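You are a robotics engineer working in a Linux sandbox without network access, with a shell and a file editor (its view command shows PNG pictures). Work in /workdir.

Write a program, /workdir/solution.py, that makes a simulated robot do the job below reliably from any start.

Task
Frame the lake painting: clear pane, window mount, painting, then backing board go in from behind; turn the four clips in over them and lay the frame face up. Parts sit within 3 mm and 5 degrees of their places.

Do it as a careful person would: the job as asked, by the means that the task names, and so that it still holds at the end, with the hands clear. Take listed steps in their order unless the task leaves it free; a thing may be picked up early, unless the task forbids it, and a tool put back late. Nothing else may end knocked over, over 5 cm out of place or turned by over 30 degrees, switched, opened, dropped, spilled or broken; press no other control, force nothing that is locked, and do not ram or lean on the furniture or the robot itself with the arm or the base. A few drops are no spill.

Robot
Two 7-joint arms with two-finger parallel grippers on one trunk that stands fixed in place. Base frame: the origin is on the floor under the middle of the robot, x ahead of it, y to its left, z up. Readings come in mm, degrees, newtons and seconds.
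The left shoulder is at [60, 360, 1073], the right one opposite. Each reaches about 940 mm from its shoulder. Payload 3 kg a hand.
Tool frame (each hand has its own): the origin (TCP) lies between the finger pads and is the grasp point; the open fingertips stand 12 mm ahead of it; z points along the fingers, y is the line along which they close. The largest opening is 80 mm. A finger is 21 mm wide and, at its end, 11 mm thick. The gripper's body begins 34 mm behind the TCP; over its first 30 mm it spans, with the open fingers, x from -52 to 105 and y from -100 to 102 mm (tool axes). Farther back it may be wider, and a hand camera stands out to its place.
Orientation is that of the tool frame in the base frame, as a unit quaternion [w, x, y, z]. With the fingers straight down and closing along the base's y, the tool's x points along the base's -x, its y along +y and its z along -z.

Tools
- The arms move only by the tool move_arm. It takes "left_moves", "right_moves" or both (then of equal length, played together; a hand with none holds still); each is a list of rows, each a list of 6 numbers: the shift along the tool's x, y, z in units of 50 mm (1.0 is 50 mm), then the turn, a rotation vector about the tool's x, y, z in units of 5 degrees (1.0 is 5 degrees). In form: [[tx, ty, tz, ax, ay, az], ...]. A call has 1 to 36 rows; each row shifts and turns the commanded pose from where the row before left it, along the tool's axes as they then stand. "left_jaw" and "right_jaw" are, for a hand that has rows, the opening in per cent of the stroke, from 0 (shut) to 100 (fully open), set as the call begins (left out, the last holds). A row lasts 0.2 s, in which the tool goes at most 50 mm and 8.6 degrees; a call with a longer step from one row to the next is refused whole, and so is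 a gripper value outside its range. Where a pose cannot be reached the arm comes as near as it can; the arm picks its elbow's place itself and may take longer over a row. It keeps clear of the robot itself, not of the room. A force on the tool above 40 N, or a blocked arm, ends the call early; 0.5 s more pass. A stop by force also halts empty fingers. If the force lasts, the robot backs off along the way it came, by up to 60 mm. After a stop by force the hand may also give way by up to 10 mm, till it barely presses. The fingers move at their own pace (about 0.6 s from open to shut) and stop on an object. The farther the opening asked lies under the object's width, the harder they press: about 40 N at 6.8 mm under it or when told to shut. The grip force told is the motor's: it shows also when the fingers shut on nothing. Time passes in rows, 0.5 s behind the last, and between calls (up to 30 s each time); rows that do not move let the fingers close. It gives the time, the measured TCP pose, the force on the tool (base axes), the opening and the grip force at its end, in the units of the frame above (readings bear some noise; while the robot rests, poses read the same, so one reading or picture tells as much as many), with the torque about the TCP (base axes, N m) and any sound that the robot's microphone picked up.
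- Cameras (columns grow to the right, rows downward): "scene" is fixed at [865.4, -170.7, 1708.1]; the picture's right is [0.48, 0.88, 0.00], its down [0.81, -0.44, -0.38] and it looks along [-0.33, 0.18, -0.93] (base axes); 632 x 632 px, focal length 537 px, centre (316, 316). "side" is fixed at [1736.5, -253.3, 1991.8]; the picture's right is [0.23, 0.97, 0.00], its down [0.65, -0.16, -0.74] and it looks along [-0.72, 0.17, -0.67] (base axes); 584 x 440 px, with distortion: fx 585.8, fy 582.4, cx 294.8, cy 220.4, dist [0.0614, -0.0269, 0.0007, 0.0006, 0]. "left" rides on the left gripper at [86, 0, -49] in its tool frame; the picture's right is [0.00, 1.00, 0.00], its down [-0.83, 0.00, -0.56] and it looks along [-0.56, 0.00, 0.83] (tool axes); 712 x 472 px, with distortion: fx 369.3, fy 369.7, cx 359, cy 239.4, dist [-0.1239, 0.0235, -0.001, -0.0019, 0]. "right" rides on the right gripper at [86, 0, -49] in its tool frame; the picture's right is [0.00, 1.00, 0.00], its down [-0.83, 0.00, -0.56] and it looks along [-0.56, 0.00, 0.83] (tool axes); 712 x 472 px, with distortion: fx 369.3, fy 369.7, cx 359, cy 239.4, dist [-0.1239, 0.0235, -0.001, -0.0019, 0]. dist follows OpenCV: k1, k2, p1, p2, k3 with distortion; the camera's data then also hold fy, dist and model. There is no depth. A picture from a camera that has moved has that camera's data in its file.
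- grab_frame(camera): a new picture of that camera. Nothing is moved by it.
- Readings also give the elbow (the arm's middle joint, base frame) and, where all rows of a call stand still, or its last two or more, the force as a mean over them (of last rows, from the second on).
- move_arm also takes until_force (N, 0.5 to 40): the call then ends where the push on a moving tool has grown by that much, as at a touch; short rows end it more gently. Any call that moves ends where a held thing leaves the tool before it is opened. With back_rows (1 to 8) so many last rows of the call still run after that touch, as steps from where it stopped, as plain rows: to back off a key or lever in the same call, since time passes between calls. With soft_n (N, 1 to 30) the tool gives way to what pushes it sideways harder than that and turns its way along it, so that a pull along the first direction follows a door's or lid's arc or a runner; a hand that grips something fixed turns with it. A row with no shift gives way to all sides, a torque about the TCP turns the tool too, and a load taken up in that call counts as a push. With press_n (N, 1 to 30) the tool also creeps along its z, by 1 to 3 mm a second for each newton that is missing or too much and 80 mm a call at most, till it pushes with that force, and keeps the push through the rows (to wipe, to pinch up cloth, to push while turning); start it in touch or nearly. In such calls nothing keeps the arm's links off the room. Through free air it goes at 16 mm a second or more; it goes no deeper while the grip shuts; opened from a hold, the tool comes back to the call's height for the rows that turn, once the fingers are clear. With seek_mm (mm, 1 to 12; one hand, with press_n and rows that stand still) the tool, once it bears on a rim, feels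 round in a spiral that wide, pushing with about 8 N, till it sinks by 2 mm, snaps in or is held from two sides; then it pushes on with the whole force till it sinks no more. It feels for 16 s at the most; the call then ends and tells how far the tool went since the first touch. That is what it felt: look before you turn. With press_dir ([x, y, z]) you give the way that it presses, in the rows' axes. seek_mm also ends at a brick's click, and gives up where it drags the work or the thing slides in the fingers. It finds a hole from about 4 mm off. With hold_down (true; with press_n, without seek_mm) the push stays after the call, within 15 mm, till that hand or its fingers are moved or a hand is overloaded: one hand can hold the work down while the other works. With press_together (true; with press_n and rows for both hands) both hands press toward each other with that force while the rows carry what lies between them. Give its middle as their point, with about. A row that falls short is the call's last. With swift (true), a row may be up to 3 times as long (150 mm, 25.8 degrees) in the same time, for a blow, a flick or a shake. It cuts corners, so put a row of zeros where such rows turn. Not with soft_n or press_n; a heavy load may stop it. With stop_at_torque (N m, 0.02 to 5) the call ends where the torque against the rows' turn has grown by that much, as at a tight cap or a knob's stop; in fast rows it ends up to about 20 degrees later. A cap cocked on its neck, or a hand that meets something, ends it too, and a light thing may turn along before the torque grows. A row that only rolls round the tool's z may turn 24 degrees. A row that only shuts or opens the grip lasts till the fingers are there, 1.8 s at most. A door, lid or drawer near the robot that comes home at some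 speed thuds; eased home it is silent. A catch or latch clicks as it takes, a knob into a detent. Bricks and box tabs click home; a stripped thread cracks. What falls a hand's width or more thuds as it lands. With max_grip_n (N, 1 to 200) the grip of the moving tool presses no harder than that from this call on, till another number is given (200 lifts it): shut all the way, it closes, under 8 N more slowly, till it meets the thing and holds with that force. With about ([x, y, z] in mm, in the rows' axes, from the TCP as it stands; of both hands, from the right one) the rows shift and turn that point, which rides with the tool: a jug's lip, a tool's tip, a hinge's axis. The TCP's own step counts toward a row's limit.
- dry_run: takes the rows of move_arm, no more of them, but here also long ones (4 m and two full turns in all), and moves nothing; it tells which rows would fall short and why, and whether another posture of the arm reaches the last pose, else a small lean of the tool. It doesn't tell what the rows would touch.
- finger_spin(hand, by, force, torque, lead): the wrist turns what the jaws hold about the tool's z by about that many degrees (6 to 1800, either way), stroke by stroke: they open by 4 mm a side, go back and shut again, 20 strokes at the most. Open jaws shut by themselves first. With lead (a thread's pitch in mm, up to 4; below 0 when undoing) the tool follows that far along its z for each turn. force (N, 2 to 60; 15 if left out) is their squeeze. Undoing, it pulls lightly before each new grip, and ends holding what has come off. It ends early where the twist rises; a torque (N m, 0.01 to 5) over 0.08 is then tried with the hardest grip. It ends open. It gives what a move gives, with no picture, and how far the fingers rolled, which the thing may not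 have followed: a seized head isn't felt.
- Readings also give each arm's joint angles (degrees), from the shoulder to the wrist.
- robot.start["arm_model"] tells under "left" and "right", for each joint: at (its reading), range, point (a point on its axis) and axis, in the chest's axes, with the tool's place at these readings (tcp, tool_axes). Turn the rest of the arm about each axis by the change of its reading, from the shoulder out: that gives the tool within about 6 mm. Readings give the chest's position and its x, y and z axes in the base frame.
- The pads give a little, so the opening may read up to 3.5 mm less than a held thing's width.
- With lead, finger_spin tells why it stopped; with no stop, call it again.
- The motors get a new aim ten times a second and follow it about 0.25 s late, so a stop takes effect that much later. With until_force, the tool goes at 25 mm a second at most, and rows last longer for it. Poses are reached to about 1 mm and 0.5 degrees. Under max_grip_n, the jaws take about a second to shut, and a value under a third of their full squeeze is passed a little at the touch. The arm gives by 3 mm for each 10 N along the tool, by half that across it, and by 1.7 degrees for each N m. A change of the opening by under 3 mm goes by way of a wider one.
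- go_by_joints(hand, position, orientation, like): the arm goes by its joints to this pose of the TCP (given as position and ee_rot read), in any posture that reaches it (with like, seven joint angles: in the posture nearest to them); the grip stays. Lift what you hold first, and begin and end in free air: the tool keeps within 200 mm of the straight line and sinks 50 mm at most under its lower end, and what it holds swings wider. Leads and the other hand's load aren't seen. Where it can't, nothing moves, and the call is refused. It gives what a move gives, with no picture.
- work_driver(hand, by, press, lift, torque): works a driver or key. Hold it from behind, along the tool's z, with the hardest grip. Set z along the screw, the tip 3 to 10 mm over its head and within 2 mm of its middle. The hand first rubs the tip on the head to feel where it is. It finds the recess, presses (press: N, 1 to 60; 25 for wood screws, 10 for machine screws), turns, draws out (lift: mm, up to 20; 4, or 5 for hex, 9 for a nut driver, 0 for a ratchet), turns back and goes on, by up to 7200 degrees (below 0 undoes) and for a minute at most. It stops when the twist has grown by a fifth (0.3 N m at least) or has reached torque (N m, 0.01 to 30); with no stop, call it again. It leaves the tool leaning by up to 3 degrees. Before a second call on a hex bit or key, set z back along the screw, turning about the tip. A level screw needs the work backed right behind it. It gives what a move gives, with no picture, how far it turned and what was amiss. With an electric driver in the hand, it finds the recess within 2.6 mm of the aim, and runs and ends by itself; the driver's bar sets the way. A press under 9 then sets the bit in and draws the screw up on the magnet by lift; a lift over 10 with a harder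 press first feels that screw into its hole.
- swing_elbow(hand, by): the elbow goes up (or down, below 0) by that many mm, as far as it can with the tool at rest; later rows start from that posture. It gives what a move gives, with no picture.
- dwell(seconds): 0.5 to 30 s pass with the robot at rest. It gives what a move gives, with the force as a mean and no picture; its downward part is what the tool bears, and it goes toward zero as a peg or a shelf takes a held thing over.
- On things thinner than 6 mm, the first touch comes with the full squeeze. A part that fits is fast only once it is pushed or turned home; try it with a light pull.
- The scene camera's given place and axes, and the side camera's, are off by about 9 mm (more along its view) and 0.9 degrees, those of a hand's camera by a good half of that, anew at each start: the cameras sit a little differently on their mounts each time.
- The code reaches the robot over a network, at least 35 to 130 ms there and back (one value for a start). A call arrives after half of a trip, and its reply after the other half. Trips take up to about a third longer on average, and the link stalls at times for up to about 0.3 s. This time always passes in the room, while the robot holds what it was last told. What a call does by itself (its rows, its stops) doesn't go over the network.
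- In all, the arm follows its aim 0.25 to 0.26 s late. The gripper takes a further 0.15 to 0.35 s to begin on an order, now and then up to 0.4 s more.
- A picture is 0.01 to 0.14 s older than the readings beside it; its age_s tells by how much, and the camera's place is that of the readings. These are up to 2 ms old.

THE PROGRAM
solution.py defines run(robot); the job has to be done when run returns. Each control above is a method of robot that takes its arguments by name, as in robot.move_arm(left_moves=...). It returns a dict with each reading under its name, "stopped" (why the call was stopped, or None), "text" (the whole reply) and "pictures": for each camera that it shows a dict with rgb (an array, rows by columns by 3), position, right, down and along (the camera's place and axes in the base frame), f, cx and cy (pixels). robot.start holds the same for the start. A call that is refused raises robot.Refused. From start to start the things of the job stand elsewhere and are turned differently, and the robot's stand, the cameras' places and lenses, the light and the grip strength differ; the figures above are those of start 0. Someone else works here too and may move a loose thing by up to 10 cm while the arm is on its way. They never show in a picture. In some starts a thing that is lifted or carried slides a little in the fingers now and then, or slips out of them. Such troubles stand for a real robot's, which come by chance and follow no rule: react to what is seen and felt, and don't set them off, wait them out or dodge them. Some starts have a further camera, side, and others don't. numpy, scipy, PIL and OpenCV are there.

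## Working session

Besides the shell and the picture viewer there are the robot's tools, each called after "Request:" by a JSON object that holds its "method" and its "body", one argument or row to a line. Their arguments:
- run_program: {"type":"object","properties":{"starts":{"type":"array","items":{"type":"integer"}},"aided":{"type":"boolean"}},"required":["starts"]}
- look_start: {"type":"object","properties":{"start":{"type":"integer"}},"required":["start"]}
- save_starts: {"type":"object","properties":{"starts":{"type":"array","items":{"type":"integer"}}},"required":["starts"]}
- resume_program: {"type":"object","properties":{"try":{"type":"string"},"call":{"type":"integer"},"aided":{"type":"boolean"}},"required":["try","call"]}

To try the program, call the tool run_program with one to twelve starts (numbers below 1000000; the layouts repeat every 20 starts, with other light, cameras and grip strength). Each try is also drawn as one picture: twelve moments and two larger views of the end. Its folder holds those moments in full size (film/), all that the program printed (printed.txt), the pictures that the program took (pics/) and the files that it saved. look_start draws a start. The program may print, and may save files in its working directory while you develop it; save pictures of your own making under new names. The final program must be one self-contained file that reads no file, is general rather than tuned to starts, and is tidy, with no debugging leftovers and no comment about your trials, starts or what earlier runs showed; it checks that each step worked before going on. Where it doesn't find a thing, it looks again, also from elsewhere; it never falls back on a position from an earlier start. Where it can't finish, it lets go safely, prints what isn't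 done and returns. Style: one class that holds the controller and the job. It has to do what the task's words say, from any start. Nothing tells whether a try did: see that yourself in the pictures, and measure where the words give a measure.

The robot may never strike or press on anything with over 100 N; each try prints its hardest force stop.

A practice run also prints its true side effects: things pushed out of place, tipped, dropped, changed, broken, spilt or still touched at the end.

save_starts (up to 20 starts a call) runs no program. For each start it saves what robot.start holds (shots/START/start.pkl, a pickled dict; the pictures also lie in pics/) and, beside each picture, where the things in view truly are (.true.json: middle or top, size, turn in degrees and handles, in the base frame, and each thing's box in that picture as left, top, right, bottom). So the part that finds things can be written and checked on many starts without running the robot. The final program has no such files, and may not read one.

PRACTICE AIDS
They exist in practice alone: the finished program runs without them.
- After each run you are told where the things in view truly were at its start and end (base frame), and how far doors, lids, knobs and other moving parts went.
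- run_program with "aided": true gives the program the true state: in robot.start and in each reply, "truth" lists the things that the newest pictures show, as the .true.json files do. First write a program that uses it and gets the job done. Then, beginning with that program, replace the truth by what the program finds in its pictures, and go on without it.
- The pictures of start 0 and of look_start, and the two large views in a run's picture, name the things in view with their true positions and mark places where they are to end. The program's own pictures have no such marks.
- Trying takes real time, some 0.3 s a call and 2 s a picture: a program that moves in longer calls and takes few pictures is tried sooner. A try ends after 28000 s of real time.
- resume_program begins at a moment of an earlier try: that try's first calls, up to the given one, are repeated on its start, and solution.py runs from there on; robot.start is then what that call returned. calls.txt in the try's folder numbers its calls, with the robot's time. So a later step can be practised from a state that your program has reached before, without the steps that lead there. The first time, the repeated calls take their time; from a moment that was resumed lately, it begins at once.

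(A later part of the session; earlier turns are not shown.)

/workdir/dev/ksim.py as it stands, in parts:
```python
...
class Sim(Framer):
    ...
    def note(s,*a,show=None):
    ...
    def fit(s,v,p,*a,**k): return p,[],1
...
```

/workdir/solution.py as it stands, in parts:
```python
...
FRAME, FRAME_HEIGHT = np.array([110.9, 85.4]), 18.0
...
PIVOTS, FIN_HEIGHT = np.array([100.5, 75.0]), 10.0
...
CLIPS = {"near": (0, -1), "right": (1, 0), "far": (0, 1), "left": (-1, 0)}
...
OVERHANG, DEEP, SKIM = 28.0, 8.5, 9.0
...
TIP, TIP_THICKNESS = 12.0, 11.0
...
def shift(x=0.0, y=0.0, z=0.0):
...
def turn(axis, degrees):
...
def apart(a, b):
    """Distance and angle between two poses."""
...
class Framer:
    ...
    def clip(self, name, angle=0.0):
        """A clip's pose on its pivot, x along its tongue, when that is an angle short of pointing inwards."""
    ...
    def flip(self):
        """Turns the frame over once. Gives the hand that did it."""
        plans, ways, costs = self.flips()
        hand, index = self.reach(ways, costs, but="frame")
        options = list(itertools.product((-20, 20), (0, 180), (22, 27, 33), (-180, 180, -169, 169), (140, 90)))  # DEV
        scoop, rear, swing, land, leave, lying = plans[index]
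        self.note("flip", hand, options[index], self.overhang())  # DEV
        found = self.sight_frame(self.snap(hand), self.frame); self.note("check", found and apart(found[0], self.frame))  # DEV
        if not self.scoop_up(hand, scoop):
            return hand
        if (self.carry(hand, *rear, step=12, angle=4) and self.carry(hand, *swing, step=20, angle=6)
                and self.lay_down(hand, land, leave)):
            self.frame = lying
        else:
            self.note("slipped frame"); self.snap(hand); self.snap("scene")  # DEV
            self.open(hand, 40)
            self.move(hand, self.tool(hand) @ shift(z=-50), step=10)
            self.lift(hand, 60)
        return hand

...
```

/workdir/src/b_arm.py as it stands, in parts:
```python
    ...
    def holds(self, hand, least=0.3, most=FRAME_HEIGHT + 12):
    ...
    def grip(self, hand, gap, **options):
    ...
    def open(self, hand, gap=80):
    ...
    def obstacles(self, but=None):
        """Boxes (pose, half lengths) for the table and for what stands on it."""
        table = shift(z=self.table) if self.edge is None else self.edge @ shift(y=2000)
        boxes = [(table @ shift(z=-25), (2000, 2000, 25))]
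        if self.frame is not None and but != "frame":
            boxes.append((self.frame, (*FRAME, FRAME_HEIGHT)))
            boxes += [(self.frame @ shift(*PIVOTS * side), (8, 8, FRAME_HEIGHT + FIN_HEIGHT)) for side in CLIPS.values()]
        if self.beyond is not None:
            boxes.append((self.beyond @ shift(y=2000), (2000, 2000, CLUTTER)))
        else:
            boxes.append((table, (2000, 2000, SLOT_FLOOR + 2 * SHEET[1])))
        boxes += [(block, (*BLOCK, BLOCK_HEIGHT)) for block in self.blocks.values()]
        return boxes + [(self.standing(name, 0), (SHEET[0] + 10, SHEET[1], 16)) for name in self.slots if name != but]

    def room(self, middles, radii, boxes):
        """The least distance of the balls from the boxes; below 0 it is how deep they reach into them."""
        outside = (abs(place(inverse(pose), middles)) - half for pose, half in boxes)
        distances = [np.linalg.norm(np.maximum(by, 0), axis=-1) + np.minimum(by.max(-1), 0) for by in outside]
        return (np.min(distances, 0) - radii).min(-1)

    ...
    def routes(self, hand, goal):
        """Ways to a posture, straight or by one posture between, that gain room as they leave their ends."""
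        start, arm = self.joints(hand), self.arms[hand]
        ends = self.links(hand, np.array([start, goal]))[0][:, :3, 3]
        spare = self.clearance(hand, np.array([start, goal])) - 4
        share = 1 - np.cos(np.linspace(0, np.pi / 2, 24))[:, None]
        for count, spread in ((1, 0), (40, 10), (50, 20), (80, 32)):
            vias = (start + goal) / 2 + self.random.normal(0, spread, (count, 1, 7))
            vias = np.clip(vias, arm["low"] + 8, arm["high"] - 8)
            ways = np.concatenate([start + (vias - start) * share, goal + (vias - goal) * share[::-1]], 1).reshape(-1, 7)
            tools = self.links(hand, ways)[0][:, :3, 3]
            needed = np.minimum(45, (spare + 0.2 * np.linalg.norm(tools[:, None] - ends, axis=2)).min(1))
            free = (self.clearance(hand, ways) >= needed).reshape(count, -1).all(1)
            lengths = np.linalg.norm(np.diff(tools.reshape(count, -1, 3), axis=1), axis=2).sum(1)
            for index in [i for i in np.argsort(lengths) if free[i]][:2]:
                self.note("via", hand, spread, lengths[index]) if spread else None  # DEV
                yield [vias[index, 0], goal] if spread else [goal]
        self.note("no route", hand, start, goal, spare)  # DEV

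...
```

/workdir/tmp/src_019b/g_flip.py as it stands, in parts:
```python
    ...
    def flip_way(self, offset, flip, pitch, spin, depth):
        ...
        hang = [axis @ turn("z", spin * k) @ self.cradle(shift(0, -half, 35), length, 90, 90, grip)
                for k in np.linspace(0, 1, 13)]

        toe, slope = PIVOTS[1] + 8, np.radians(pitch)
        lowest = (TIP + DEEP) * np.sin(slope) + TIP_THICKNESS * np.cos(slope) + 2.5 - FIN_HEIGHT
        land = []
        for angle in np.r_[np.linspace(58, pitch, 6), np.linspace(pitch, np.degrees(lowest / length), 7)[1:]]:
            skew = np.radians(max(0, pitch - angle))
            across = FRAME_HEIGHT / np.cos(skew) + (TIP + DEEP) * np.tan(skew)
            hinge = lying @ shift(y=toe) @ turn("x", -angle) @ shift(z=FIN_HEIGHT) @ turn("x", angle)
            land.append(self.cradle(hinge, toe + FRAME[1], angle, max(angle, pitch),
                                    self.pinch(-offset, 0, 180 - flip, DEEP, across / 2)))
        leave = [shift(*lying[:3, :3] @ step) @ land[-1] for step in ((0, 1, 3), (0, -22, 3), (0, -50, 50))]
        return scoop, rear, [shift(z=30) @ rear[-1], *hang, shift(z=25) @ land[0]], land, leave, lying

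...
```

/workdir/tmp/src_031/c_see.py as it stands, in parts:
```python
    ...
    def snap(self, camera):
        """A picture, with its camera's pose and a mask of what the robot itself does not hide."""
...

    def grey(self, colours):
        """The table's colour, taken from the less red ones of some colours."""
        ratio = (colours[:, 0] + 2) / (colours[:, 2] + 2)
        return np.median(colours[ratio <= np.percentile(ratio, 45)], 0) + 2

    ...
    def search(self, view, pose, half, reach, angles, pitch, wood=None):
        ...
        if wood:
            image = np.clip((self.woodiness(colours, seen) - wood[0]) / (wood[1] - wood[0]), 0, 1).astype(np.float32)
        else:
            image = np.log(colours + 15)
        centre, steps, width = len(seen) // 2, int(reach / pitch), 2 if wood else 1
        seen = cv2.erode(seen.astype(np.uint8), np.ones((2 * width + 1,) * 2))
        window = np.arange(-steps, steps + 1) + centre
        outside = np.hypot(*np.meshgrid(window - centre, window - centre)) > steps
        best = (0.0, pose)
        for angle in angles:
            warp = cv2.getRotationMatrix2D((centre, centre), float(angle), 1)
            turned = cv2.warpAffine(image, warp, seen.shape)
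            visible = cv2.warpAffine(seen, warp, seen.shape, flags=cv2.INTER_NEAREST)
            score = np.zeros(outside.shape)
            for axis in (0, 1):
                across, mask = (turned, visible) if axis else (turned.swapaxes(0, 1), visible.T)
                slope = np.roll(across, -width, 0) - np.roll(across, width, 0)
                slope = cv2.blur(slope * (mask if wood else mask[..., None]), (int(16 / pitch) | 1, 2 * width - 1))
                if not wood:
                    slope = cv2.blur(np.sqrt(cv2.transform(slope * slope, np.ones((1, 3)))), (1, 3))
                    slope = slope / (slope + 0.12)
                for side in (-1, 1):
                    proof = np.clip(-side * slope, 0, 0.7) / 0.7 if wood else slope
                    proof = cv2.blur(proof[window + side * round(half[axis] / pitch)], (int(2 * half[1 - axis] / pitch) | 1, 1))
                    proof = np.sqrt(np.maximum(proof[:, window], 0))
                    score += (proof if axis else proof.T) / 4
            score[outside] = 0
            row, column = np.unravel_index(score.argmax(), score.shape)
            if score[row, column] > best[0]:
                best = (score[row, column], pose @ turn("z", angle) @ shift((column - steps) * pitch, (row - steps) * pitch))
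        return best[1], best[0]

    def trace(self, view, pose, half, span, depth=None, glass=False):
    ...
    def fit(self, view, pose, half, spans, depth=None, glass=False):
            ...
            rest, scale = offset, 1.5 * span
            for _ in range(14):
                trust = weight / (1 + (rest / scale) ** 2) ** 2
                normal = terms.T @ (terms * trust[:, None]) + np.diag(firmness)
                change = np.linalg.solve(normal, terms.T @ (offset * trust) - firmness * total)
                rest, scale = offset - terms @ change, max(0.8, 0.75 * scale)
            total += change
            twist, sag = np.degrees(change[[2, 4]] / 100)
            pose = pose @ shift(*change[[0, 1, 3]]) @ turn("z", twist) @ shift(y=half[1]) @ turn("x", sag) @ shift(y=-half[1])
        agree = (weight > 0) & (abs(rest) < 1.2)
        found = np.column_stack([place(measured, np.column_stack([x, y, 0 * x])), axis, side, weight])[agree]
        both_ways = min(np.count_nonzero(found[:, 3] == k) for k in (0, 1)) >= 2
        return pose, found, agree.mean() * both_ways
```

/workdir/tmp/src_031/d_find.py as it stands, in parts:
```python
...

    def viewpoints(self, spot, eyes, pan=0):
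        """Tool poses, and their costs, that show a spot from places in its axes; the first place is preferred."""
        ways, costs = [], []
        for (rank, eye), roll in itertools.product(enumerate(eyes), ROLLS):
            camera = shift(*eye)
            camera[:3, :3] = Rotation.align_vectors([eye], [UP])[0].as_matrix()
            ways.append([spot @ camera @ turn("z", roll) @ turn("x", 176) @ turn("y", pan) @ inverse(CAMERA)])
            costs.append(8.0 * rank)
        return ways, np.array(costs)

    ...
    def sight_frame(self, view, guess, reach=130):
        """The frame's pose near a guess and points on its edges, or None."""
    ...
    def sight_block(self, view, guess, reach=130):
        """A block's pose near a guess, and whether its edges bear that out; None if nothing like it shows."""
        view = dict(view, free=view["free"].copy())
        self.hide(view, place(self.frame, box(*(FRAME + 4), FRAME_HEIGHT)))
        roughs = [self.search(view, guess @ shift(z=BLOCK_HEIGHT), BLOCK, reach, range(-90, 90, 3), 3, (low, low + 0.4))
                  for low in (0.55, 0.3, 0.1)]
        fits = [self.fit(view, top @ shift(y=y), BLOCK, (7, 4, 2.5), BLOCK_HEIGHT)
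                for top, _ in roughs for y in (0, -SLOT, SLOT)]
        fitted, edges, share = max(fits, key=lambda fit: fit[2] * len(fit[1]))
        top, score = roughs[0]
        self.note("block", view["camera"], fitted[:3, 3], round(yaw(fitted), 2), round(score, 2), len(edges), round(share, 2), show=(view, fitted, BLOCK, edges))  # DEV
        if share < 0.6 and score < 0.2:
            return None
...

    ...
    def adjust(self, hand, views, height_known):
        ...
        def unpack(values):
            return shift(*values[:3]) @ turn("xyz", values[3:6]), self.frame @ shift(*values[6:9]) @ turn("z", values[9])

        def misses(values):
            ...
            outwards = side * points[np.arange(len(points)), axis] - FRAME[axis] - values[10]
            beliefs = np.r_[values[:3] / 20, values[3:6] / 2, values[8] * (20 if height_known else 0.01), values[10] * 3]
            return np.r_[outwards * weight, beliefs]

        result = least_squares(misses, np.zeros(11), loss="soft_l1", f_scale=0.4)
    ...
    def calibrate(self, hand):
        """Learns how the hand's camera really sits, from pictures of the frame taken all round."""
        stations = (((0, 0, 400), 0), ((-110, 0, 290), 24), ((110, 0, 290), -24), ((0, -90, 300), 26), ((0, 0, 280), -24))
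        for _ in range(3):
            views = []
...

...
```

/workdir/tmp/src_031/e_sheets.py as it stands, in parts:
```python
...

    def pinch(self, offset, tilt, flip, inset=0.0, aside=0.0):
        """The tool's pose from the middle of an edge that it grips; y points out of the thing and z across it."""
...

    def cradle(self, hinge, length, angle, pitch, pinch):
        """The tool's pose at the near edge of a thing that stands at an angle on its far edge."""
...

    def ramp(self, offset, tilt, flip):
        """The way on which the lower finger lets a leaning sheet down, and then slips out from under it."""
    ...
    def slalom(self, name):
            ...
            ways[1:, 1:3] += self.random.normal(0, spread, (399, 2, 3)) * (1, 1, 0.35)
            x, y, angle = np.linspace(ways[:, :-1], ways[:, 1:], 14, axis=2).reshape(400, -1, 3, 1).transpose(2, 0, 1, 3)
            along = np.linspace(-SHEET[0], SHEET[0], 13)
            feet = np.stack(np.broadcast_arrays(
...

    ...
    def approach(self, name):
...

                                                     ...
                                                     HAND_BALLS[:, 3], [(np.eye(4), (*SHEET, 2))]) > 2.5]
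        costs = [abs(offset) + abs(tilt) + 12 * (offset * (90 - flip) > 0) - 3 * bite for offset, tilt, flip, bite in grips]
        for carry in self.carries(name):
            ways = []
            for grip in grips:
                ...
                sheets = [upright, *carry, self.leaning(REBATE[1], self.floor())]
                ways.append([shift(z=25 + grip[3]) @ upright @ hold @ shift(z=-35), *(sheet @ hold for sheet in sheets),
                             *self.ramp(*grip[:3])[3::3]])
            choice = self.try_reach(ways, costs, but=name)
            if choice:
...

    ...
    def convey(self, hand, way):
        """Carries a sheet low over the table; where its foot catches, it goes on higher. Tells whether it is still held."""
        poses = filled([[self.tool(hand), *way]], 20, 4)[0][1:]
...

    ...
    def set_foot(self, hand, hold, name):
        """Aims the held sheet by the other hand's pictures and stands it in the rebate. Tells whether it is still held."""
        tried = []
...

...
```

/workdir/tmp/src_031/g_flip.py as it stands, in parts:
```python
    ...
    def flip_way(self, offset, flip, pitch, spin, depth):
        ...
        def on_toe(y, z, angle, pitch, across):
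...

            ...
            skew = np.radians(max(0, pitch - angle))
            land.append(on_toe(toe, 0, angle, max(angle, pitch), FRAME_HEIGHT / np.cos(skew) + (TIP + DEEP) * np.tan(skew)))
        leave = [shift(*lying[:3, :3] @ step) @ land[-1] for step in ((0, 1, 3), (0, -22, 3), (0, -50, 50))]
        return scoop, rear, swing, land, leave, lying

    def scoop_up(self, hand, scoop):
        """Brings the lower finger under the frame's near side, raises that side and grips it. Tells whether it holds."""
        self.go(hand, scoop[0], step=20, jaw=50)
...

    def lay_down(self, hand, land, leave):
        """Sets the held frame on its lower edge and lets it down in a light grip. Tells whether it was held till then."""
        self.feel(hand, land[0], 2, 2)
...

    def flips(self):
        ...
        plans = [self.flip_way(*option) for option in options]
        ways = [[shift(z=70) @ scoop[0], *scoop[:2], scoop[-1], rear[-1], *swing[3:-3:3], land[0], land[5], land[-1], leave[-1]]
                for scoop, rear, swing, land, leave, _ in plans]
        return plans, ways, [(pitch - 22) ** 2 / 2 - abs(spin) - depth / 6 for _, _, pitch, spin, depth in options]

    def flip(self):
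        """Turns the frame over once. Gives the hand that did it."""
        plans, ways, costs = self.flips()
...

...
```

View /workdir/tmp/v.png

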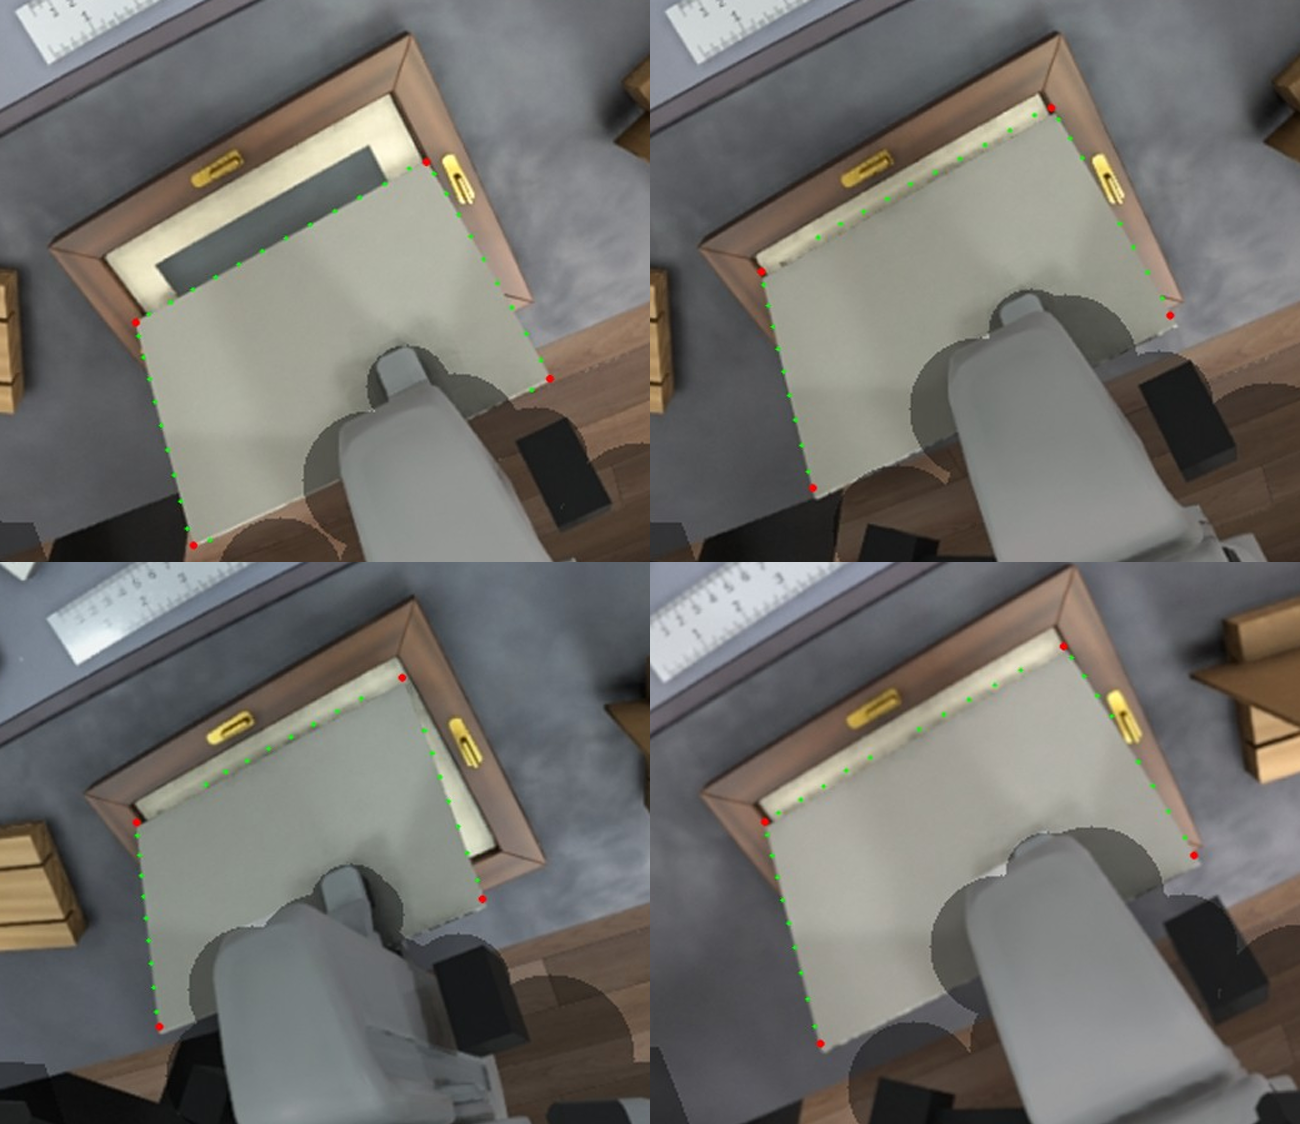

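```bash
cd /workdir && python3 - <<'EOF'
def sub(f,a,b):
    s=open(f).read(); assert s.count(a)==1,(f,a,s.count(a))
    open(f,'w').write(s.replace(a,b))
sub('src/g_flip.py','''        found = self.sight_frame(self.snap(hand), self.frame); self.note("check", found and apart(found[0], self.frame))  # DEV
        if not self.scoop_up(hand, scoop):
            return hand
''','''        found = self.sight_frame(self.snap(hand), self.frame)
        moved = found is not None and apart(found[0], self.frame)[0] > 12
        if moved or not self.scoop_up(hand, scoop):
            return hand
''')
sub('src/g_flip.py','''"""Turns the frame over once. Gives the hand that did it."""''','''"""Tries once to turn the frame over, unless it has been moved meanwhile. Gives the hand that it used."""''')
sub('src/b_arm.py','''            boxes += [(self.frame @ shift(*PIVOTS * side), (8, 8, FRAME_HEIGHT + FIN_HEIGHT)) for side in CLIPS.values()]
''','''            boxes += [(self.clip(name), (8, 8, FIN_HEIGHT)) for name in CLIPS]
''')
sub('src/b_arm.py','''            ways = np.concatenate([start + (vias - start) * share, goal + (vias - goal) * share[::-1]], 1).reshape(-1, 7)
''','''            ways = np.hstack([start + (vias - start) * share, goal + (vias - goal) * share[::-1]]).reshape(-1, 7)
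''')
sub('src/c_see.py','''                    proof = cv2.blur(proof[window + side * round(half[axis] / pitch)], (int(2 * half[1 - axis] / pitch) | 1, 1))
                    proof = np.sqrt(np.maximum(proof[:, window], 0))
''','''                    proof = proof[window + side * round(half[axis] / pitch)]
                    proof = cv2.blur(proof, (int(2 * half[1 - axis] / pitch) | 1, 1))
                    proof = np.sqrt(np.maximum(proof[:, window], 0))
''')
sub('src/c_see.py','''                best = (score[row, column], pose @ turn("z", angle) @ shift((column - steps) * pitch, (row - steps) * pitch))
        return best[1], best[0]
''','''                offset = shift((column - steps) * pitch, (row - steps) * pitch)
                best, top_score = pose @ turn("z", angle) @ offset, score[row, column]
        return best, top_score
''')
sub('src/c_see.py','''            if score[row, column] > best[0]:''','''            if score[row, column] > top_score:''')
sub('src/c_see.py','''        best = (0.0, pose)
''','''        best, top_score = pose, 0.0
''')
sub('src/c_see.py','''            pose = pose @ shift(*change[[0, 1, 3]]) @ turn("z", twist) @ shift(y=half[1]) @ turn("x", sag) @ shift(y=-half[1])
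''','''            sagging = shift(y=half[1]) @ turn("x", sag) @ shift(y=-half[1])
            pose = pose @ shift(*change[[0, 1, 3]]) @ turn("z", twist) @ sagging
''')
sub('src/d_find.py','''            return shift(*values[:3]) @ turn("xyz", values[3:6]), self.frame @ shift(*values[6:9]) @ turn("z", values[9])
''','''            mount = shift(*values[:3]) @ turn("xyz", values[3:6])
            return mount, self.frame @ shift(*values[6:9]) @ turn("z", values[9])
''')
sub('src/d_find.py','''            beliefs = np.r_[values[:3] / 20, values[3:6] / 2, values[8] * (20 if height_known else 0.01), values[10] * 3]
            return np.r_[outwards * weight, beliefs]
''','''            rise = values[8] * (20 if height_known else 0.01)
            return np.r_[outwards * weight, values[:3] / 20, values[3:6] / 2, rise, values[10] * 3]
''')
sub('src/d_find.py','''        stations = (((0, 0, 400), 0), ((-110, 0, 290), 24), ((110, 0, 290), -24), ((0, -90, 300), 26), ((0, 0, 280), -24))
''','''        stations = [((0, 0, 400), 0), ((-110, 0, 290), 24), ((110, 0, 290), -24), ((0, -90, 300), 26),
                    ((0, 0, 280), -24)]
''')
sub('src/e_sheets.py','''            x, y, angle = np.linspace(ways[:, :-1], ways[:, 1:], 14, axis=2).reshape(400, -1, 3, 1).transpose(2, 0, 1, 3)
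''','''            steps = np.linspace(ways[:, :-1], ways[:, 1:], 14, axis=2).reshape(400, -1, 3, 1)
            x, y, angle = steps.transpose(2, 0, 1, 3)
''')
sub('src/e_sheets.py','''        costs = [abs(offset) + abs(tilt) + 12 * (offset * (90 - flip) > 0) - 3 * bite for offset, tilt, flip, bite in grips]
''','''        costs = [abs(offset) + abs(tilt) + 12 * (offset * (90 - flip) > 0) - 3 * bite
                 for offset, tilt, flip, bite in grips]
''')
sub('src/e_sheets.py','''                ways.append([shift(z=25 + grip[3]) @ upright @ hold @ shift(z=-35), *(sheet @ hold for sheet in sheets),
                             *self.ramp(*grip[:3])[3::3]])
''','''                above = shift(z=25 + grip[3]) @ upright @ hold @ shift(z=-35)
                ways.append([above, *(sheet @ hold for sheet in sheets), *self.ramp(*grip[:3])[3::3]])
''')
sub('src/e_sheets.py','''"""Carries a sheet low over the table; where its foot catches, it goes on higher. Tells whether it is still held."""''','''"""Carries a sheet low over the table, and higher if its foot catches. Tells whether it is still held."""''')
sub('src/e_sheets.py','''"""Aims the held sheet by the other hand's pictures and stands it in the rebate. Tells whether it is still held."""''','''"""Stands the held sheet in the rebate, by the other hand's pictures. Tells whether it is still held."""''')
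sub('src/g_flip.py','''            land.append(on_toe(toe, 0, angle, max(angle, pitch), FRAME_HEIGHT / np.cos(skew) + (TIP + DEEP) * np.tan(skew)))
''','''            across = FRAME_HEIGHT / np.cos(skew) + (TIP + DEEP) * np.tan(skew)
            land.append(on_toe(toe, 0, angle, max(angle, pitch), across))
''')
sub('src/g_flip.py','''"""Brings the lower finger under the frame's near side, raises that side and grips it. Tells whether it holds."""''','''"""Raises the frame's near side on the lower finger and grips it. Tells whether it holds."""''')
sub('src/g_flip.py','''"""Sets the held frame on its lower edge and lets it down in a light grip. Tells whether it was held till then."""''','''"""Sets the frame on its lower edge and lets it down in a light grip. Tells whether it was held till then."""''')
sub('src/g_flip.py','''        ways = [[shift(z=70) @ scoop[0], *scoop[:2], scoop[-1], rear[-1], *swing[3:-3:3], land[0], land[5], land[-1], leave[-1]]
                for scoop, rear, swing, land, leave, _ in plans]
''','''        ways = [[shift(z=70) @ scoop[0], *scoop[:2], scoop[-1], rear[-1], *swing[3:-3:3], land[0], land[5], land[-1],
                 leave[-1]] for scoop, rear, swing, land, leave, _ in plans]
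''')
for f in 'abcdefg':
    import glob
    p=glob.glob(f'src/{f}_*.py')[0]; s=open(p).read().rstrip('\n')+'\n\n'; open(p,'w').write(s)
import glob
for p in sorted(glob.glob('src/[b-h]_*.py')):
    s=open(p).read().lstrip('\n'); open(p,'w').write(s)
EOF
dev/build.sh final; awk 'length>120{print NR": "length}' solution.py; python3 - <<'EOF'
import ast,re
s=open('/workdir/solution.py').read(); t=ast.parse(s)
names=[n.name for n in ast.walk(t) if isinstance(n,ast.FunctionDef)]
for n in names:
    if len(re.findall(r'\b'+n+r'\b',s))<2: print('unused def',n)
for n in t.body:
    if isinstance(n,ast.Assign):
        for x in ast.walk(n.targets[0]):
            if isinstance(x,ast.Name) and len(re.findall(r'\b'+x.id+r'\b',s))<2: print('unused const',x.id)
for f in ast.walk(t):
    if isinstance(f,ast.FunctionDef):
        st={x.id for x in ast.walk(f) if isinstance(x,ast.Name) and isinstance(x.ctx,ast.Store)}|{a.arg for a in f.args.args}
        ld={x.id for x in ast.walk(f) if isinstance(x,ast.Name) and isinstance(x.ctx,ast.Load)}
        if st-ld-{'_'}: print(f.name,st-ld-{'_'})
print([i for i,l in enumerate(s.split('\n')) if l!=l.rstrip()], len(re.findall(r'\n\n\n    ',s)), len(names), len(set(names)))
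EOF
```

```text
1366 solution.py
unused def __init__
room {'self'}
grey {'self'}
viewpoints {'self'}
sight_block {'edges'}
pinch {'self'}
cradle {'self'}
[] 0 114 113
```

```bash
cd /workdir && python3 - <<'EOF'
def sub(f,a,b):
    s=open(f).read(); assert s.count(a)==1,(f,a,s.count(a))
    open(f,'w').write(s.replace(a,b))
sub('src/d_find.py','''        fitted, edges, share = max(fits, key=lambda fit: fit[2] * len(fit[1]))
        top, score''','''        fitted, _, share = max(fits, key=lambda fit: fit[2] * len(fit[1]))
        edges = _  # DEV
        top, score''')
sub('src/b_arm.py','    def room(self, middles','    @staticmethod\n    def room(middles')
sub('src/c_see.py','    def grey(self, colours','    @staticmethod\n    def grey(colours')
sub('src/d_find.py','    def viewpoints(self, spot','    @staticmethod\n    def viewpoints(spot')
sub('src/e_sheets.py','    def pinch(self, offset','    @staticmethod\n    def pinch(offset')
sub('src/e_sheets.py','    def cradle(self, hinge','    @staticmethod\n    def cradle(hinge')
EOF
dev/build.sh final && cp solution.py tmp/final_a.py; dev/build.sh dev; python3 dev/ksim.py '[5]'; (nohup python3 dev/ksim.py 'range(104,164)' > tmp/k3.txt 2>&1 &)
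```

```text
1371 solution.py
1469 solution.py
5 [ 616. -107.] -45 left (34,0,180,25.0)|right (34,0,180,17.0)|left (34,0,180,25.0)|right (34,0,180,25.0)|pull|flip left (-20,0,22,169,140)  52s
```

Request:
{"method": "run_program", "body": {
  "starts": [180,181,182,183,184,185,187,188,191,193,199,190]
}}

```text
start 180: the program ran to its end; ended at 711 s after 395 calls; force stops 0; side effects: none; picture: runs/036_start180/film.png
truly, at the start (base frame, mm): picture frame middle [673.0, 25.0, 769.0], turned -45.0 degrees; clear pane middle [491.0, 190.0, 829.0], turned -43.0 degrees; window mount middle [813.0, -158.0, 829.0], turned -44.0 degrees; lake painting middle [521.0, 223.0, 829.0], turned -43.0 degrees; backing board middle [843.0, -126.0, 829.0], turned -44.0 degrees; kitchen scale tare button middle [650.0, 289.0, 779.0], slid to -0.0 (shut 0.0, open 2.0); slotted block middle [503.0, 204.0, 771.0], turned -43.0 degrees; kitchen scale middle [672.0, 389.0, 769.0], turned -45.0 degrees; sponge middle [728.0, 271.0, 776.0]; back frame clip middle [623.0, -31.0, 782.0], turned to 0.0 degrees (shut 0.0, open 90.0); left frame clip middle [599.0, 93.0, 782.0], turned to 0.0 degrees (shut 0.0, open 90.0); right frame clip middle [747.0, -43.0, 782.0], turned to 0.0 degrees (shut 0.0, open 90.0); front frame clip middle [723.0, 81.0, 782.0], turned to 0.0 degrees (shut 0.0, open 90.0); eraser middle [810.0, 202.0, 766.0], turned -20.0 degrees; water mister trigger middle [807.0, 603.0, 940.0], turned to -0.0 degrees (shut 0.0, open 20.0); slotted block middle [826.0, -144.0, 771.0], turned -44.0 degrees
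truly, at the end (base frame, mm): picture frame middle [662.0, 17.0, 779.0], turned 135.0 degrees; clear pane middle [663.0, 17.0, 778.0], turned 135.0 degrees; window mount middle [663.0, 17.0, 776.0], turned 135.0 degrees; lake painting middle [663.0, 17.0, 774.0], turned 135.0 degrees; backing board middle [663.0, 17.0, 771.0], turned 135.0 degrees; kitchen scale middle [672.0, 389.0, 769.0], turned -45.0 degrees; water mister middle [799.0, 573.0, 872.0], turned -105.0 degrees
truly, parts that move: kitchen scale tare button slides from 0 (shut) to 2 (open) mm: -0 at the start, -0 to -0 on the way, -0 at the end; back frame clip turns from 0 (shut) to 90 (open) degrees: 0 at the start, 0 to 89.9 on the way, 89.4 at the end; left frame clip turns from 0 (shut) to 90 (open) degrees: 0 at the start, 0 to 89.6 on the way, 89.6 at the end; right frame clip turns from 0 (shut) to 90 (open) degrees: 0 at the start, 0 to 90 on the way, 90 at the end; front frame clip turns from 0 (shut) to 90 (open) degrees: 0 at the start, 0 to 90 on the way, 89.8 at the end; water mister trigger turns from 0 (shut) to 20 (open) degrees: -0 at the start, -0 to -0 on the way, -0 at the end
The painting is framed.

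start 181: the program ran to its end; ended at 749 s after 410 calls; force stops 0; side effects: none; picture: runs/036_start181/film.png
truly, at the start (base frame, mm): 
truly, at the end (base frame, mm): picture frame middle [733.0, 0.0, 779.0], turned 89.0 degrees; clear pane middle [734.0, 1.0, 778.0], turned 89.0 degrees; window mount middle [734.0, -1.0, 776.0], turned 89.0 degrees; lake painting middle [734.0, 0.0, 774.0], turned 89.0 degrees; backing board middle [734.0, -1.0, 771.0], turned 89.0 degrees
truly, parts that move: back frame clip turns from 0 (shut) to 90 (open) degrees: 0 at the start, 0 to 90 on the way, 90 at the end; left frame clip turns from 0 (shut) to 90 (open) degrees: 0 at the start, 0 to 90 on the way, 89.9 at the end; front frame clip turns from 0 (shut) to 90 (open) degrees: 0 at the start, 0 to 90 on the way, 90 at the end; right frame clip turns from 0 (shut) to 90 (open) degrees: 0 at the start, 0 to 90 on the way, 90 at the end; kitchen scale tare button slides from 0 (shut) to 2 (open) mm: -0 at the start, -0 to -0 on the way, -0 at the end; paper tin lid turns from 0 (shut) to 150 (open) degrees: -0 at the start, -0 to -0 on the way, -0 at the end
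The painting is framed.

start 182: the program ran to its end; ended at 692 s after 392 calls; force stops 0; side effects: none; picture: runs/036_start182/film.png
truly, at the start (base frame, mm): 
truly, at the end (base frame, mm): picture frame middle [544.0, -78.0, 779.0], turned 135.0 degrees; clear pane middle [545.0, -77.0, 778.0], turned 135.0 degrees; window mount middle [544.0, -77.0, 776.0], turned 135.0 degrees; lake painting middle [544.0, -77.0, 774.0], turned 135.0 degrees; backing board middle [544.0, -77.0, 771.0], turned 135.0 degrees; water mister middle [657.0, 502.0, 872.0], turned -105.0 degrees; kitchen scale middle [530.0, 318.0, 769.0], turned -45.0 degrees
truly, parts that move: back frame clip turns from 0 (shut) to 90 (open) degrees: 0 at the start, 0 to 90 on the way, 89.7 at the end; left frame clip turns from 0 (shut) to 90 (open) degrees: 0 at the start, 0 to 90 on the way, 90 at the end; front frame clip turns from 0 (shut) to 90 (open) degrees: 0 at the start, 0 to 90 on the way, 89.9 at the end; right frame clip turns from 0 (shut) to 90 (open) degrees: 0 at the start, 0 to 90 on the way, 90 at the end; kitchen scale tare button slides from 0 (shut) to 2 (open) mm: -0 at the start, -0 to -0 on the way, -0 at the end; water mister trigger turns from 0 (shut) to 20 (open) degrees: -0 at the start, -0 to -0 on the way, -0 at the end
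The painting is framed.

start 183: the program ran to its end; ended at 734 s after 408 calls; force stops 0; side effects: none; picture: runs/036_start183/film.png
truly, at the start (base frame, mm): picture frame middle [577.0, -64.0, 769.0], turned -39.0 degrees; clear pane middle [416.0, 91.0, 829.0], turned -40.0 degrees; window mount middle [739.0, -246.0, 829.0], turned -42.0 degrees; lake painting middle [444.0, 125.0, 829.0], turned -40.0 degrees; backing board middle [768.0, -213.0, 829.0], turned -42.0 degrees; kitchen scale tare button middle [544.0, 183.0, 779.0], slid to -0.0 (shut 0.0, open 2.0); sponge middle [622.0, 165.0, 776.0]; kitchen scale middle [566.0, 283.0, 769.0], turned -45.0 degrees; slotted block middle [428.0, 105.0, 771.0], turned -40.0 degrees; left frame clip middle [496.0, -4.0, 782.0], turned to 0.0 degrees (shut 0.0, open 90.0); front frame clip middle [621.0, -3.0, 782.0], turned to 0.0 degrees (shut 0.0, open 90.0); eraser middle [704.0, 96.0, 766.0], turned -20.0 degrees; slotted block middle [752.0, -232.0, 771.0], turned -42.0 degrees; right frame clip middle [658.0, -124.0, 782.0], turned to 0.0 degrees (shut 0.0, open 90.0); back frame clip middle [533.0, -125.0, 782.0], turned to 0.0 degrees (shut 0.0, open 90.0); water mister middle [693.0, 467.0, 872.0], turned -105.0 degrees
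truly, at the end (base frame, mm): picture frame middle [553.0, -85.0, 779.0], turned 137.0 degrees; clear pane middle [554.0, -85.0, 778.0], turned 137.0 degrees; window mount middle [554.0, -85.0, 776.0], turned 137.0 degrees; lake painting middle [554.0, -85.0, 774.0], turned 137.0 degrees; backing board middle [553.0, -84.0, 771.0], turned 137.0 degrees; water mister trigger middle [701.0, 497.0, 940.0], turned to -0.0 degrees (shut 0.0, open 20.0); water mister middle [693.0, 467.0, 872.0], turned -105.0 degrees; kitchen scale middle [566.0, 283.0, 769.0], turned -45.0 degrees
truly, parts that move: kitchen scale tare button slides from 0 (shut) to 2 (open) mm: -0 at the start, -0 to -0 on the way, -0 at the end; left frame clip turns from 0 (shut) to 90 (open) degrees: 0 at the start, 0 to 90 on the way, 90 at the end; front frame clip turns from 0 (shut) to 90 (open) degrees: 0 at the start, 0 to 90 on the way, 89.7 at the end; right frame clip turns from 0 (shut) to 90 (open) degrees: 0 at the start, 0 to 90 on the way, 90 at the end; back frame clip turns from 0 (shut) to 90 (open) degrees: 0 at the start, 0 to 90 on the way, 90 at the end; water mister trigger turns from 0 (shut) to 20 (open) degrees: -0 at the start, -0 to -0 on the way, -0 at the end
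The painting is framed.

start 184: the program ran to its end; ended at 721 s after 408 calls; force stops 0; side effects: none; picture: runs/036_start184/film.png
truly, at the start (base frame, mm): picture frame middle [711.0, 41.0, 769.0], turned -47.0 degrees; clear pane middle [523.0, 223.0, 829.0], turned -43.0 degrees; window mount middle [835.0, -166.0, 829.0], turned -56.0 degrees; lake painting middle [553.0, 255.0, 829.0], turned -43.0 degrees; backing board middle [871.0, -142.0, 829.0], turned -56.0 degrees; slotted block middle [535.0, 236.0, 771.0], turned -43.0 degrees; kitchen scale tare button middle [650.0, 289.0, 779.0], slid to -0.0 (shut 0.0, open 2.0); kitchen scale middle [672.0, 389.0, 769.0], turned -45.0 degrees; sponge middle [728.0, 271.0, 776.0]; left frame clip middle [639.0, 111.0, 782.0], turned to 0.0 degrees (shut 0.0, open 90.0)
truly, at the end (base frame, mm): picture frame middle [672.0, 6.0, 779.0], turned 136.0 degrees; clear pane middle [673.0, 7.0, 778.0], turned 136.0 degrees; window mount middle [672.0, 7.0, 776.0], turned 136.0 degrees; lake painting middle [672.0, 7.0, 774.0], turned 136.0 degrees; backing board middle [672.0, 7.0, 771.0], turned 136.0 degrees; kitchen scale middle [672.0, 389.0, 769.0], turned -45.0 degrees; water mister middle [799.0, 573.0, 872.0], turned -105.0 degrees
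truly, parts that move: kitchen scale tare button slides from 0 (shut) to 2 (open) mm: -0 at the start, -0 to -0 on the way, -0 at the end; left frame clip turns from 0 (shut) to 90 (open) degrees: 0 at the start, 0 to 89.6 on the way, 89.6 at the end; water mister trigger turns from 0 (shut) to 20 (open) degrees: -0 at the start, -0 to -0 on the way, -0 at the end; front frame clip turns from 0 (shut) to 90 (open) degrees: 0 at the start, 0 to 90 on the way, 89.7 at the end; back frame clip turns from 0 (shut) to 90 (open) degrees: 0 at the start, 0 to 90 on the way, 89.9 at the end; right frame clip turns from 0 (shut) to 90 (open) degrees: 0 at the start, 0 to 89.6 on the way, 89.6 at the end
The painting is framed.

start 185: the program ran to its end; ended at 742 s after 393 calls; force stops 0; side effects: none; picture: runs/036_start185/film.png
truly, at the start (base frame, mm): picture frame middle [583.0, 28.0, 769.0], turned -49.0 degrees; clear pane middle [311.0, 179.0, 829.0], turned -79.0 degrees; window mount middle [697.0, -203.0, 829.0], turned -47.0 degrees; lake painting middle [354.0, 187.0, 829.0], turned -79.0 degrees; backing board middle [729.0, -172.0, 829.0], turned -47.0 degrees; left frame clip middle [514.0, 101.0, 782.0], turned to 0.0 degrees (shut 0.0, open 90.0); kitchen scale tare button middle [508.0, 289.0, 779.0], slid to -0.0 (shut 0.0, open 2.0); sponge middle [586.0, 271.0, 776.0]; front frame clip middle [637.0, 81.0, 782.0], turned to 0.0 degrees (shut 0.0, open 90.0); eraser middle [668.0, 202.0, 766.0], turned -20.0 degrees; slotted block middle [329.0, 183.0, 771.0], turned -79.0 degrees; kitchen scale middle [530.0, 389.0, 769.0], turned -45.0 degrees; back frame clip middle [529.0, -24.0, 782.0], turned to 0.0 degrees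 (shut 0.0, open 90.0); steel ruler middle [721.0, 71.0, 761.0], turned -43.0 degrees; right frame clip middle [652.0, -45.0, 782.0], turned to 0.0 degrees (shut 0.0, open 90.0); pencil middle [768.0, 88.0, 763.0], turned -48.0 degrees
truly, at the end (base frame, mm): picture frame middle [559.0, 4.0, 779.0], turned 134.0 degrees; clear pane middle [559.0, 4.0, 778.0], turned 135.0 degrees; window mount middle [559.0, 3.0, 776.0], turned 134.0 degrees; lake painting middle [558.0, 4.0, 774.0], turned 134.0 degrees; backing board middle [558.0, 4.0, 771.0], turned 134.0 degrees; water mister trigger middle [665.0, 603.0, 940.0], turned to -0.0 degrees (shut 0.0, open 20.0); water mister middle [657.0, 573.0, 872.0], turned -105.0 degrees; kitchen scale middle [530.0, 389.0, 769.0], turned -45.0 degrees; kitchen scale tare button middle [508.0, 289.0, 779.0], slid to -0.0 (shut 0.0, open 2.0)
truly, parts that move: left frame clip turns from 0 (shut) to 90 (open) degrees: 0 at the start, 0 to 90 on the way, 90 at the end; kitchen scale tare button slides from 0 (shut) to 2 (open) mm: -0 at the start, -0 to -0 on the way, -0 at the end; front frame clip turns from 0 (shut) to 90 (open) degrees: 0 at the start, 0 to 89.9 on the way, 89.7 at the end; back frame clip turns from 0 (shut) to 90 (open) degrees: 0 at the start, 0 to 90 on the way, 89.4 at the end; right frame clip turns from 0 (shut) to 90 (open) degrees: 0 at the start, 0 to 90 on the way, 90 at the end; water mister trigger turns from 0 (shut) to 20 (open) degrees: -0 at the start, -0 to -0 on the way, -0 at the end
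The painting is framed.

start 187: the program ran to its end; ended at 719 s after 405 calls; force stops 0; side effects: none; picture: runs/036_start187/film.png
truly, at the start (base frame, mm): 
truly, at the end (base frame, mm): picture frame middle [540.0, -3.0, 779.0], turned 136.0 degrees; clear pane middle [541.0, -3.0, 778.0], turned 136.0 degrees; window mount middle [541.0, -3.0, 776.0], turned 136.0 degrees; lake painting middle [540.0, -2.0, 774.0], turned 136.0 degrees; backing board middle [541.0, -3.0, 771.0], turned 136.0 degrees; water mister middle [657.0, 573.0, 872.0], turned -105.0 degrees; kitchen scale middle [530.0, 389.0, 769.0], turned -45.0 degrees; kitchen scale tare button middle [508.0, 289.0, 779.0], slid to -0.0 (shut 0.0, open 2.0)
truly, parts that move: back frame clip turns from 0 (shut) to 90 (open) degrees: 0 at the start, 0 to 89.5 on the way, 88.6 at the end; left frame clip turns from 0 (shut) to 90 (open) degrees: 0 at the start, 0 to 89.8 on the way, 89.8 at the end; front frame clip turns from 0 (shut) to 90 (open) degrees: 0 at the start, 0 to 89.8 on the way, 89.7 at the end; right frame clip turns from 0 (shut) to 90 (open) degrees: 0 at the start, 0 to 90 on the way, 90 at the end; kitchen scale tare button slides from 0 (shut) to 2 (open) mm: -0 at the start, -0 to -0 on the way, -0 at the end; water mister trigger turns from 0 (shut) to 20 (open) degrees: -0 at the start, -0 to -0 on the way, -0 at the end
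The painting is framed.

start 188: the program ran to its end; ended at 730 s after 401 calls; force stops 0; side effects: none; picture: runs/036_start188/film.png
truly, at the start (base frame, mm): 
truly, at the end (base frame, mm): picture frame middle [527.0, -58.0, 779.0], turned 135.0 degrees; clear pane middle [528.0, -58.0, 778.0], turned 135.0 degrees; window mount middle [527.0, -57.0, 776.0], turned 135.0 degrees; lake painting middle [527.0, -57.0, 774.0], turned 135.0 degrees; backing board middle [527.0, -57.0, 771.0], turned 135.0 degrees; water mister trigger middle [666.0, 532.0, 940.0], turned to -0.0 degrees (shut 0.0, open 20.0); water mister middle [658.0, 502.0, 872.0], turned -105.0 degrees; kitchen scale middle [530.0, 318.0, 769.0], turned -45.0 degrees
truly, parts that move: back frame clip turns from 0 (shut) to 90 (open) degrees: 0 at the start, 0 to 89.6 on the way, 88.1 at the end; left frame clip turns from 0 (shut) to 90 (open) degrees: 0 at the start, 0 to 90 on the way, 90 at the end; front frame clip turns from 0 (shut) to 90 (open) degrees: 0 at the start, 0 to 90 on the way, 89.9 at the end; right frame clip turns from 0 (shut) to 90 (open) degrees: 0 at the start, 0 to 90 on the way, 90 at the end; kitchen scale tare button slides from 0 (shut) to 2 (open) mm: -0 at the start, -0 to -0 on the way, -0 at the end; water mister trigger turns from 0 (shut) to 20 (open) degrees: -0 at the start, -0 to -0 on the way, -0 at the end
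The painting is framed.

start 191: the program ran to its end; ended at 736 s after 422 calls; force stops 0; side effects: none; picture: runs/036_start191/film.png
truly, at the start (base frame, mm): picture frame middle [514.0, -45.0, 769.0], turned -38.0 degrees; clear pane middle [382.0, 168.0, 829.0], turned -48.0 degrees; window mount middle [692.0, -247.0, 829.0], turned -59.0 degrees; lake painting middle [415.0, 197.0, 829.0], turned -48.0 degrees; backing board middle [730.0, -224.0, 829.0], turned -59.0 degrees; slotted block middle [708.0, -237.0, 771.0], turned -59.0 degrees; right frame clip middle [596.0, -104.0, 782.0], turned to 0.0 degrees (shut 0.0, open 90.0); sponge middle [586.0, 201.0, 776.0]; kitchen scale tare button middle [508.0, 219.0, 779.0], slid to -0.0 (shut 0.0, open 2.0); back frame clip middle [471.0, -107.0, 782.0], turned to 0.0 degrees (shut 0.0, open 90.0); kitchen scale middle [530.0, 318.0, 769.0], turned -45.0 degrees; eraser middle [668.0, 131.0, 766.0], turned -20.0 degrees; water mister trigger middle [665.0, 532.0, 940.0], turned to -0.0 degrees (shut 0.0, open 20.0); slotted block middle [396.0, 180.0, 771.0], turned -48.0 degrees; front frame clip middle [558.0, 16.0, 782.0], turned to 0.0 degrees (shut 0.0, open 90.0); water mister middle [657.0, 502.0, 872.0], turned -105.0 degrees
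truly, at the end (base frame, mm): picture frame middle [520.0, -39.0, 779.0], turned 134.0 degrees; clear pane middle [521.0, -38.0, 778.0], turned 134.0 degrees; window mount middle [520.0, -39.0, 776.0], turned 134.0 degrees; lake painting middle [520.0, -39.0, 774.0], turned 134.0 degrees; backing board middle [520.0, -39.0, 771.0], turned 134.0 degrees; water mister trigger middle [665.0, 532.0, 940.0], turned to -0.0 degrees (shut 0.0, open 20.0); water mister middle [657.0, 502.0, 872.0], turned -105.0 degrees; kitchen scale middle [530.0, 318.0, 769.0], turned -45.0 degrees
truly, parts that move: right frame clip turns from 0 (shut) to 90 (open) degrees: 0 at the start, 0 to 89.9 on the way, 89.9 at the end; kitchen scale tare button slides from 0 (shut) to 2 (open) mm: -0 at the start, -0 to -0 on the way, -0 at the end; back frame clip turns from 0 (shut) to 90 (open) degrees: 0 at the start, 0 to 90 on the way, 89.8 at the end; water mister trigger turns from 0 (shut) to 20 (open) degrees: -0 at the start, -0 to -0 on the way, -0 at the end; front frame clip turns from 0 (shut) to 90 (open) degrees: 0 at the start, 0 to 90 on the way, 89.5 at the end; left frame clip turns from 0 (shut) to 90 (open) degrees: 0 at the start, 0 to 90 on the way, 90 at the end
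The painting is framed.

start 193: the program ran to its end; ended at 711 s after 392 calls; force stops 0; side effects: none; picture: runs/036_start193/film.png
truly, at the start (base frame, mm): 
truly, at the end (base frame, mm): picture frame middle [577.0, -105.0, 779.0], turned 136.0 degrees; clear pane middle [577.0, -105.0, 778.0], turned 135.0 degrees; window mount middle [577.0, -105.0, 776.0], turned 135.0 degrees; lake painting middle [577.0, -105.0, 774.0], turned 135.0 degrees; backing board middle [578.0, -104.0, 771.0], turned 136.0 degrees; water mister middle [693.0, 467.0, 872.0], turned -105.0 degrees; kitchen scale middle [566.0, 283.0, 769.0], turned -45.0 degrees
truly, parts that move: back frame clip turns from 0 (shut) to 90 (open) degrees: 0 at the start, 0 to 89.7 on the way, 88.9 at the end; left frame clip turns from 0 (shut) to 90 (open) degrees: 0 at the start, 0 to 90 on the way, 89.9 at the end; front frame clip turns from 0 (shut) to 90 (open) degrees: 0 at the start, 0 to 90 on the way, 89.4 at the end; right frame clip turns from 0 (shut) to 90 (open) degrees: 0 at the start, 0 to 89.8 on the way, 89.8 at the end; kitchen scale tare button slides from 0 (shut) to 2 (open) mm: -0 at the start, -0 to -0 on the way, -0 at the end
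The painting is framed.

start 199: the program ran to its end; ended at 729 s after 399 calls; force stops 0; side effects: none; picture: runs/036_start199/film.png
truly, at the start (base frame, mm): 
truly, at the end (base frame, mm): picture frame middle [620.0, -87.0, 779.0], turned 135.0 degrees; clear pane middle [620.0, -86.0, 778.0], turned 135.0 degrees; window mount middle [620.0, -86.0, 776.0], turned 135.0 degrees; lake painting middle [620.0, -86.0, 774.0], turned 135.0 degrees; backing board middle [620.0, -86.0, 771.0], turned 135.0 degrees; water mister trigger middle [736.0, 532.0, 940.0], turned to -0.0 degrees (shut 0.0, open 20.0); water mister middle [728.0, 502.0, 872.0], turned -105.0 degrees; kitchen scale middle [601.0, 318.0, 769.0], turned -45.0 degrees
truly, parts that move: back frame clip turns from 0 (shut) to 90 (open) degrees: 0 at the start, 0 to 90 on the way, 89.3 at the end; left frame clip turns from 0 (shut) to 90 (open) degrees: 0 at the start, 0 to 90 on the way, 90 at the end; front frame clip turns from 0 (shut) to 90 (open) degrees: 0 at the start, 0 to 90 on the way, 89.9 at the end; right frame clip turns from 0 (shut) to 90 (open) degrees: 0 at the start, 0 to 89.9 on the way, 89.9 at the end; kitchen scale tare button slides from 0 (shut) to 2 (open) mm: -0 at the start, -0 to -0 on the way, -0 at the end; water mister trigger turns from 0 (shut) to 20 (open) degrees: -0 at the start, -0 to -0 on the way, -0 at the end
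The painting is framed.

start 190: the program ran to its end; ended at 721 s after 397 calls; force stops 0; side effects: none; picture: runs/036_start190/film.png
truly, at the start (base frame, mm): picture frame middle [682.0, -8.0, 769.0], turned -47.0 degrees; clear pane middle [532.0, 174.0, 829.0], turned -52.0 degrees; window mount middle [803.0, -289.0, 829.0], turned -43.0 degrees; lake painting middle [566.0, 201.0, 829.0], turned -52.0 degrees; backing board middle [833.0, -257.0, 829.0], turned -43.0 degrees; kitchen scale tare button middle [650.0, 219.0, 779.0], slid to -0.0 (shut 0.0, open 2.0); sponge middle [728.0, 201.0, 776.0]; kitchen scale middle [672.0, 318.0, 769.0], turned -45.0 degrees; left frame clip middle [610.0, 62.0, 782.0], turned to 0.0 degrees (shut 0.0, open 90.0); slotted block middle [546.0, 185.0, 771.0], turned -52.0 degrees; front frame clip middle [734.0, 47.0, 782.0], turned to 0.0 degrees (shut 0.0, open 90.0); back frame clip middle [630.0, -63.0, 782.0], turned to 0.0 degrees (shut 0.0, open 90.0); eraser middle [810.0, 131.0, 766.0], turned -20.0 degrees; right frame clip middle [754.0, -78.0, 782.0], turned to 0.0 degrees (shut 0.0, open 90.0); slotted block middle [816.0, -276.0, 771.0], turned -43.0 degrees; water mister trigger middle [807.0, 532.0, 940.0], turned to -0.0 degrees (shut 0.0, open 20.0)
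truly, at the end (base frame, mm): picture frame middle [648.0, -40.0, 779.0], turned 136.0 degrees; clear pane middle [649.0, -40.0, 778.0], turned 136.0 degrees; window mount middle [648.0, -40.0, 776.0], turned 136.0 degrees; lake painting middle [648.0, -40.0, 774.0], turned 136.0 degrees; backing board middle [648.0, -39.0, 771.0], turned 136.0 degrees; water mister middle [799.0, 502.0, 872.0], turned -105.0 degrees
truly, parts that move: kitchen scale tare button slides from 0 (shut) to 2 (open) mm: -0 at the start, -0 to -0 on the way, -0 at the end; left frame clip turns from 0 (shut) to 90 (open) degrees: 0 at the start, 0 to 90 on the way, 90 at the end; front frame clip turns from 0 (shut) to 90 (open) degrees: 0 at the start, 0 to 90 on the way, 90 at the end; back frame clip turns from 0 (shut) to 90 (open) degrees: 0 at the start, 0 to 90 on the way, 89.5 at the end; right frame clip turns from 0 (shut) to 90 (open) degrees: 0 at the start, 0 to 90 on the way, 90 at the end; water mister trigger turns from 0 (shut) to 20 (open) degrees: -0 at the start, -0 to -0 on the way, -0 at the end
The painting is framed.
```

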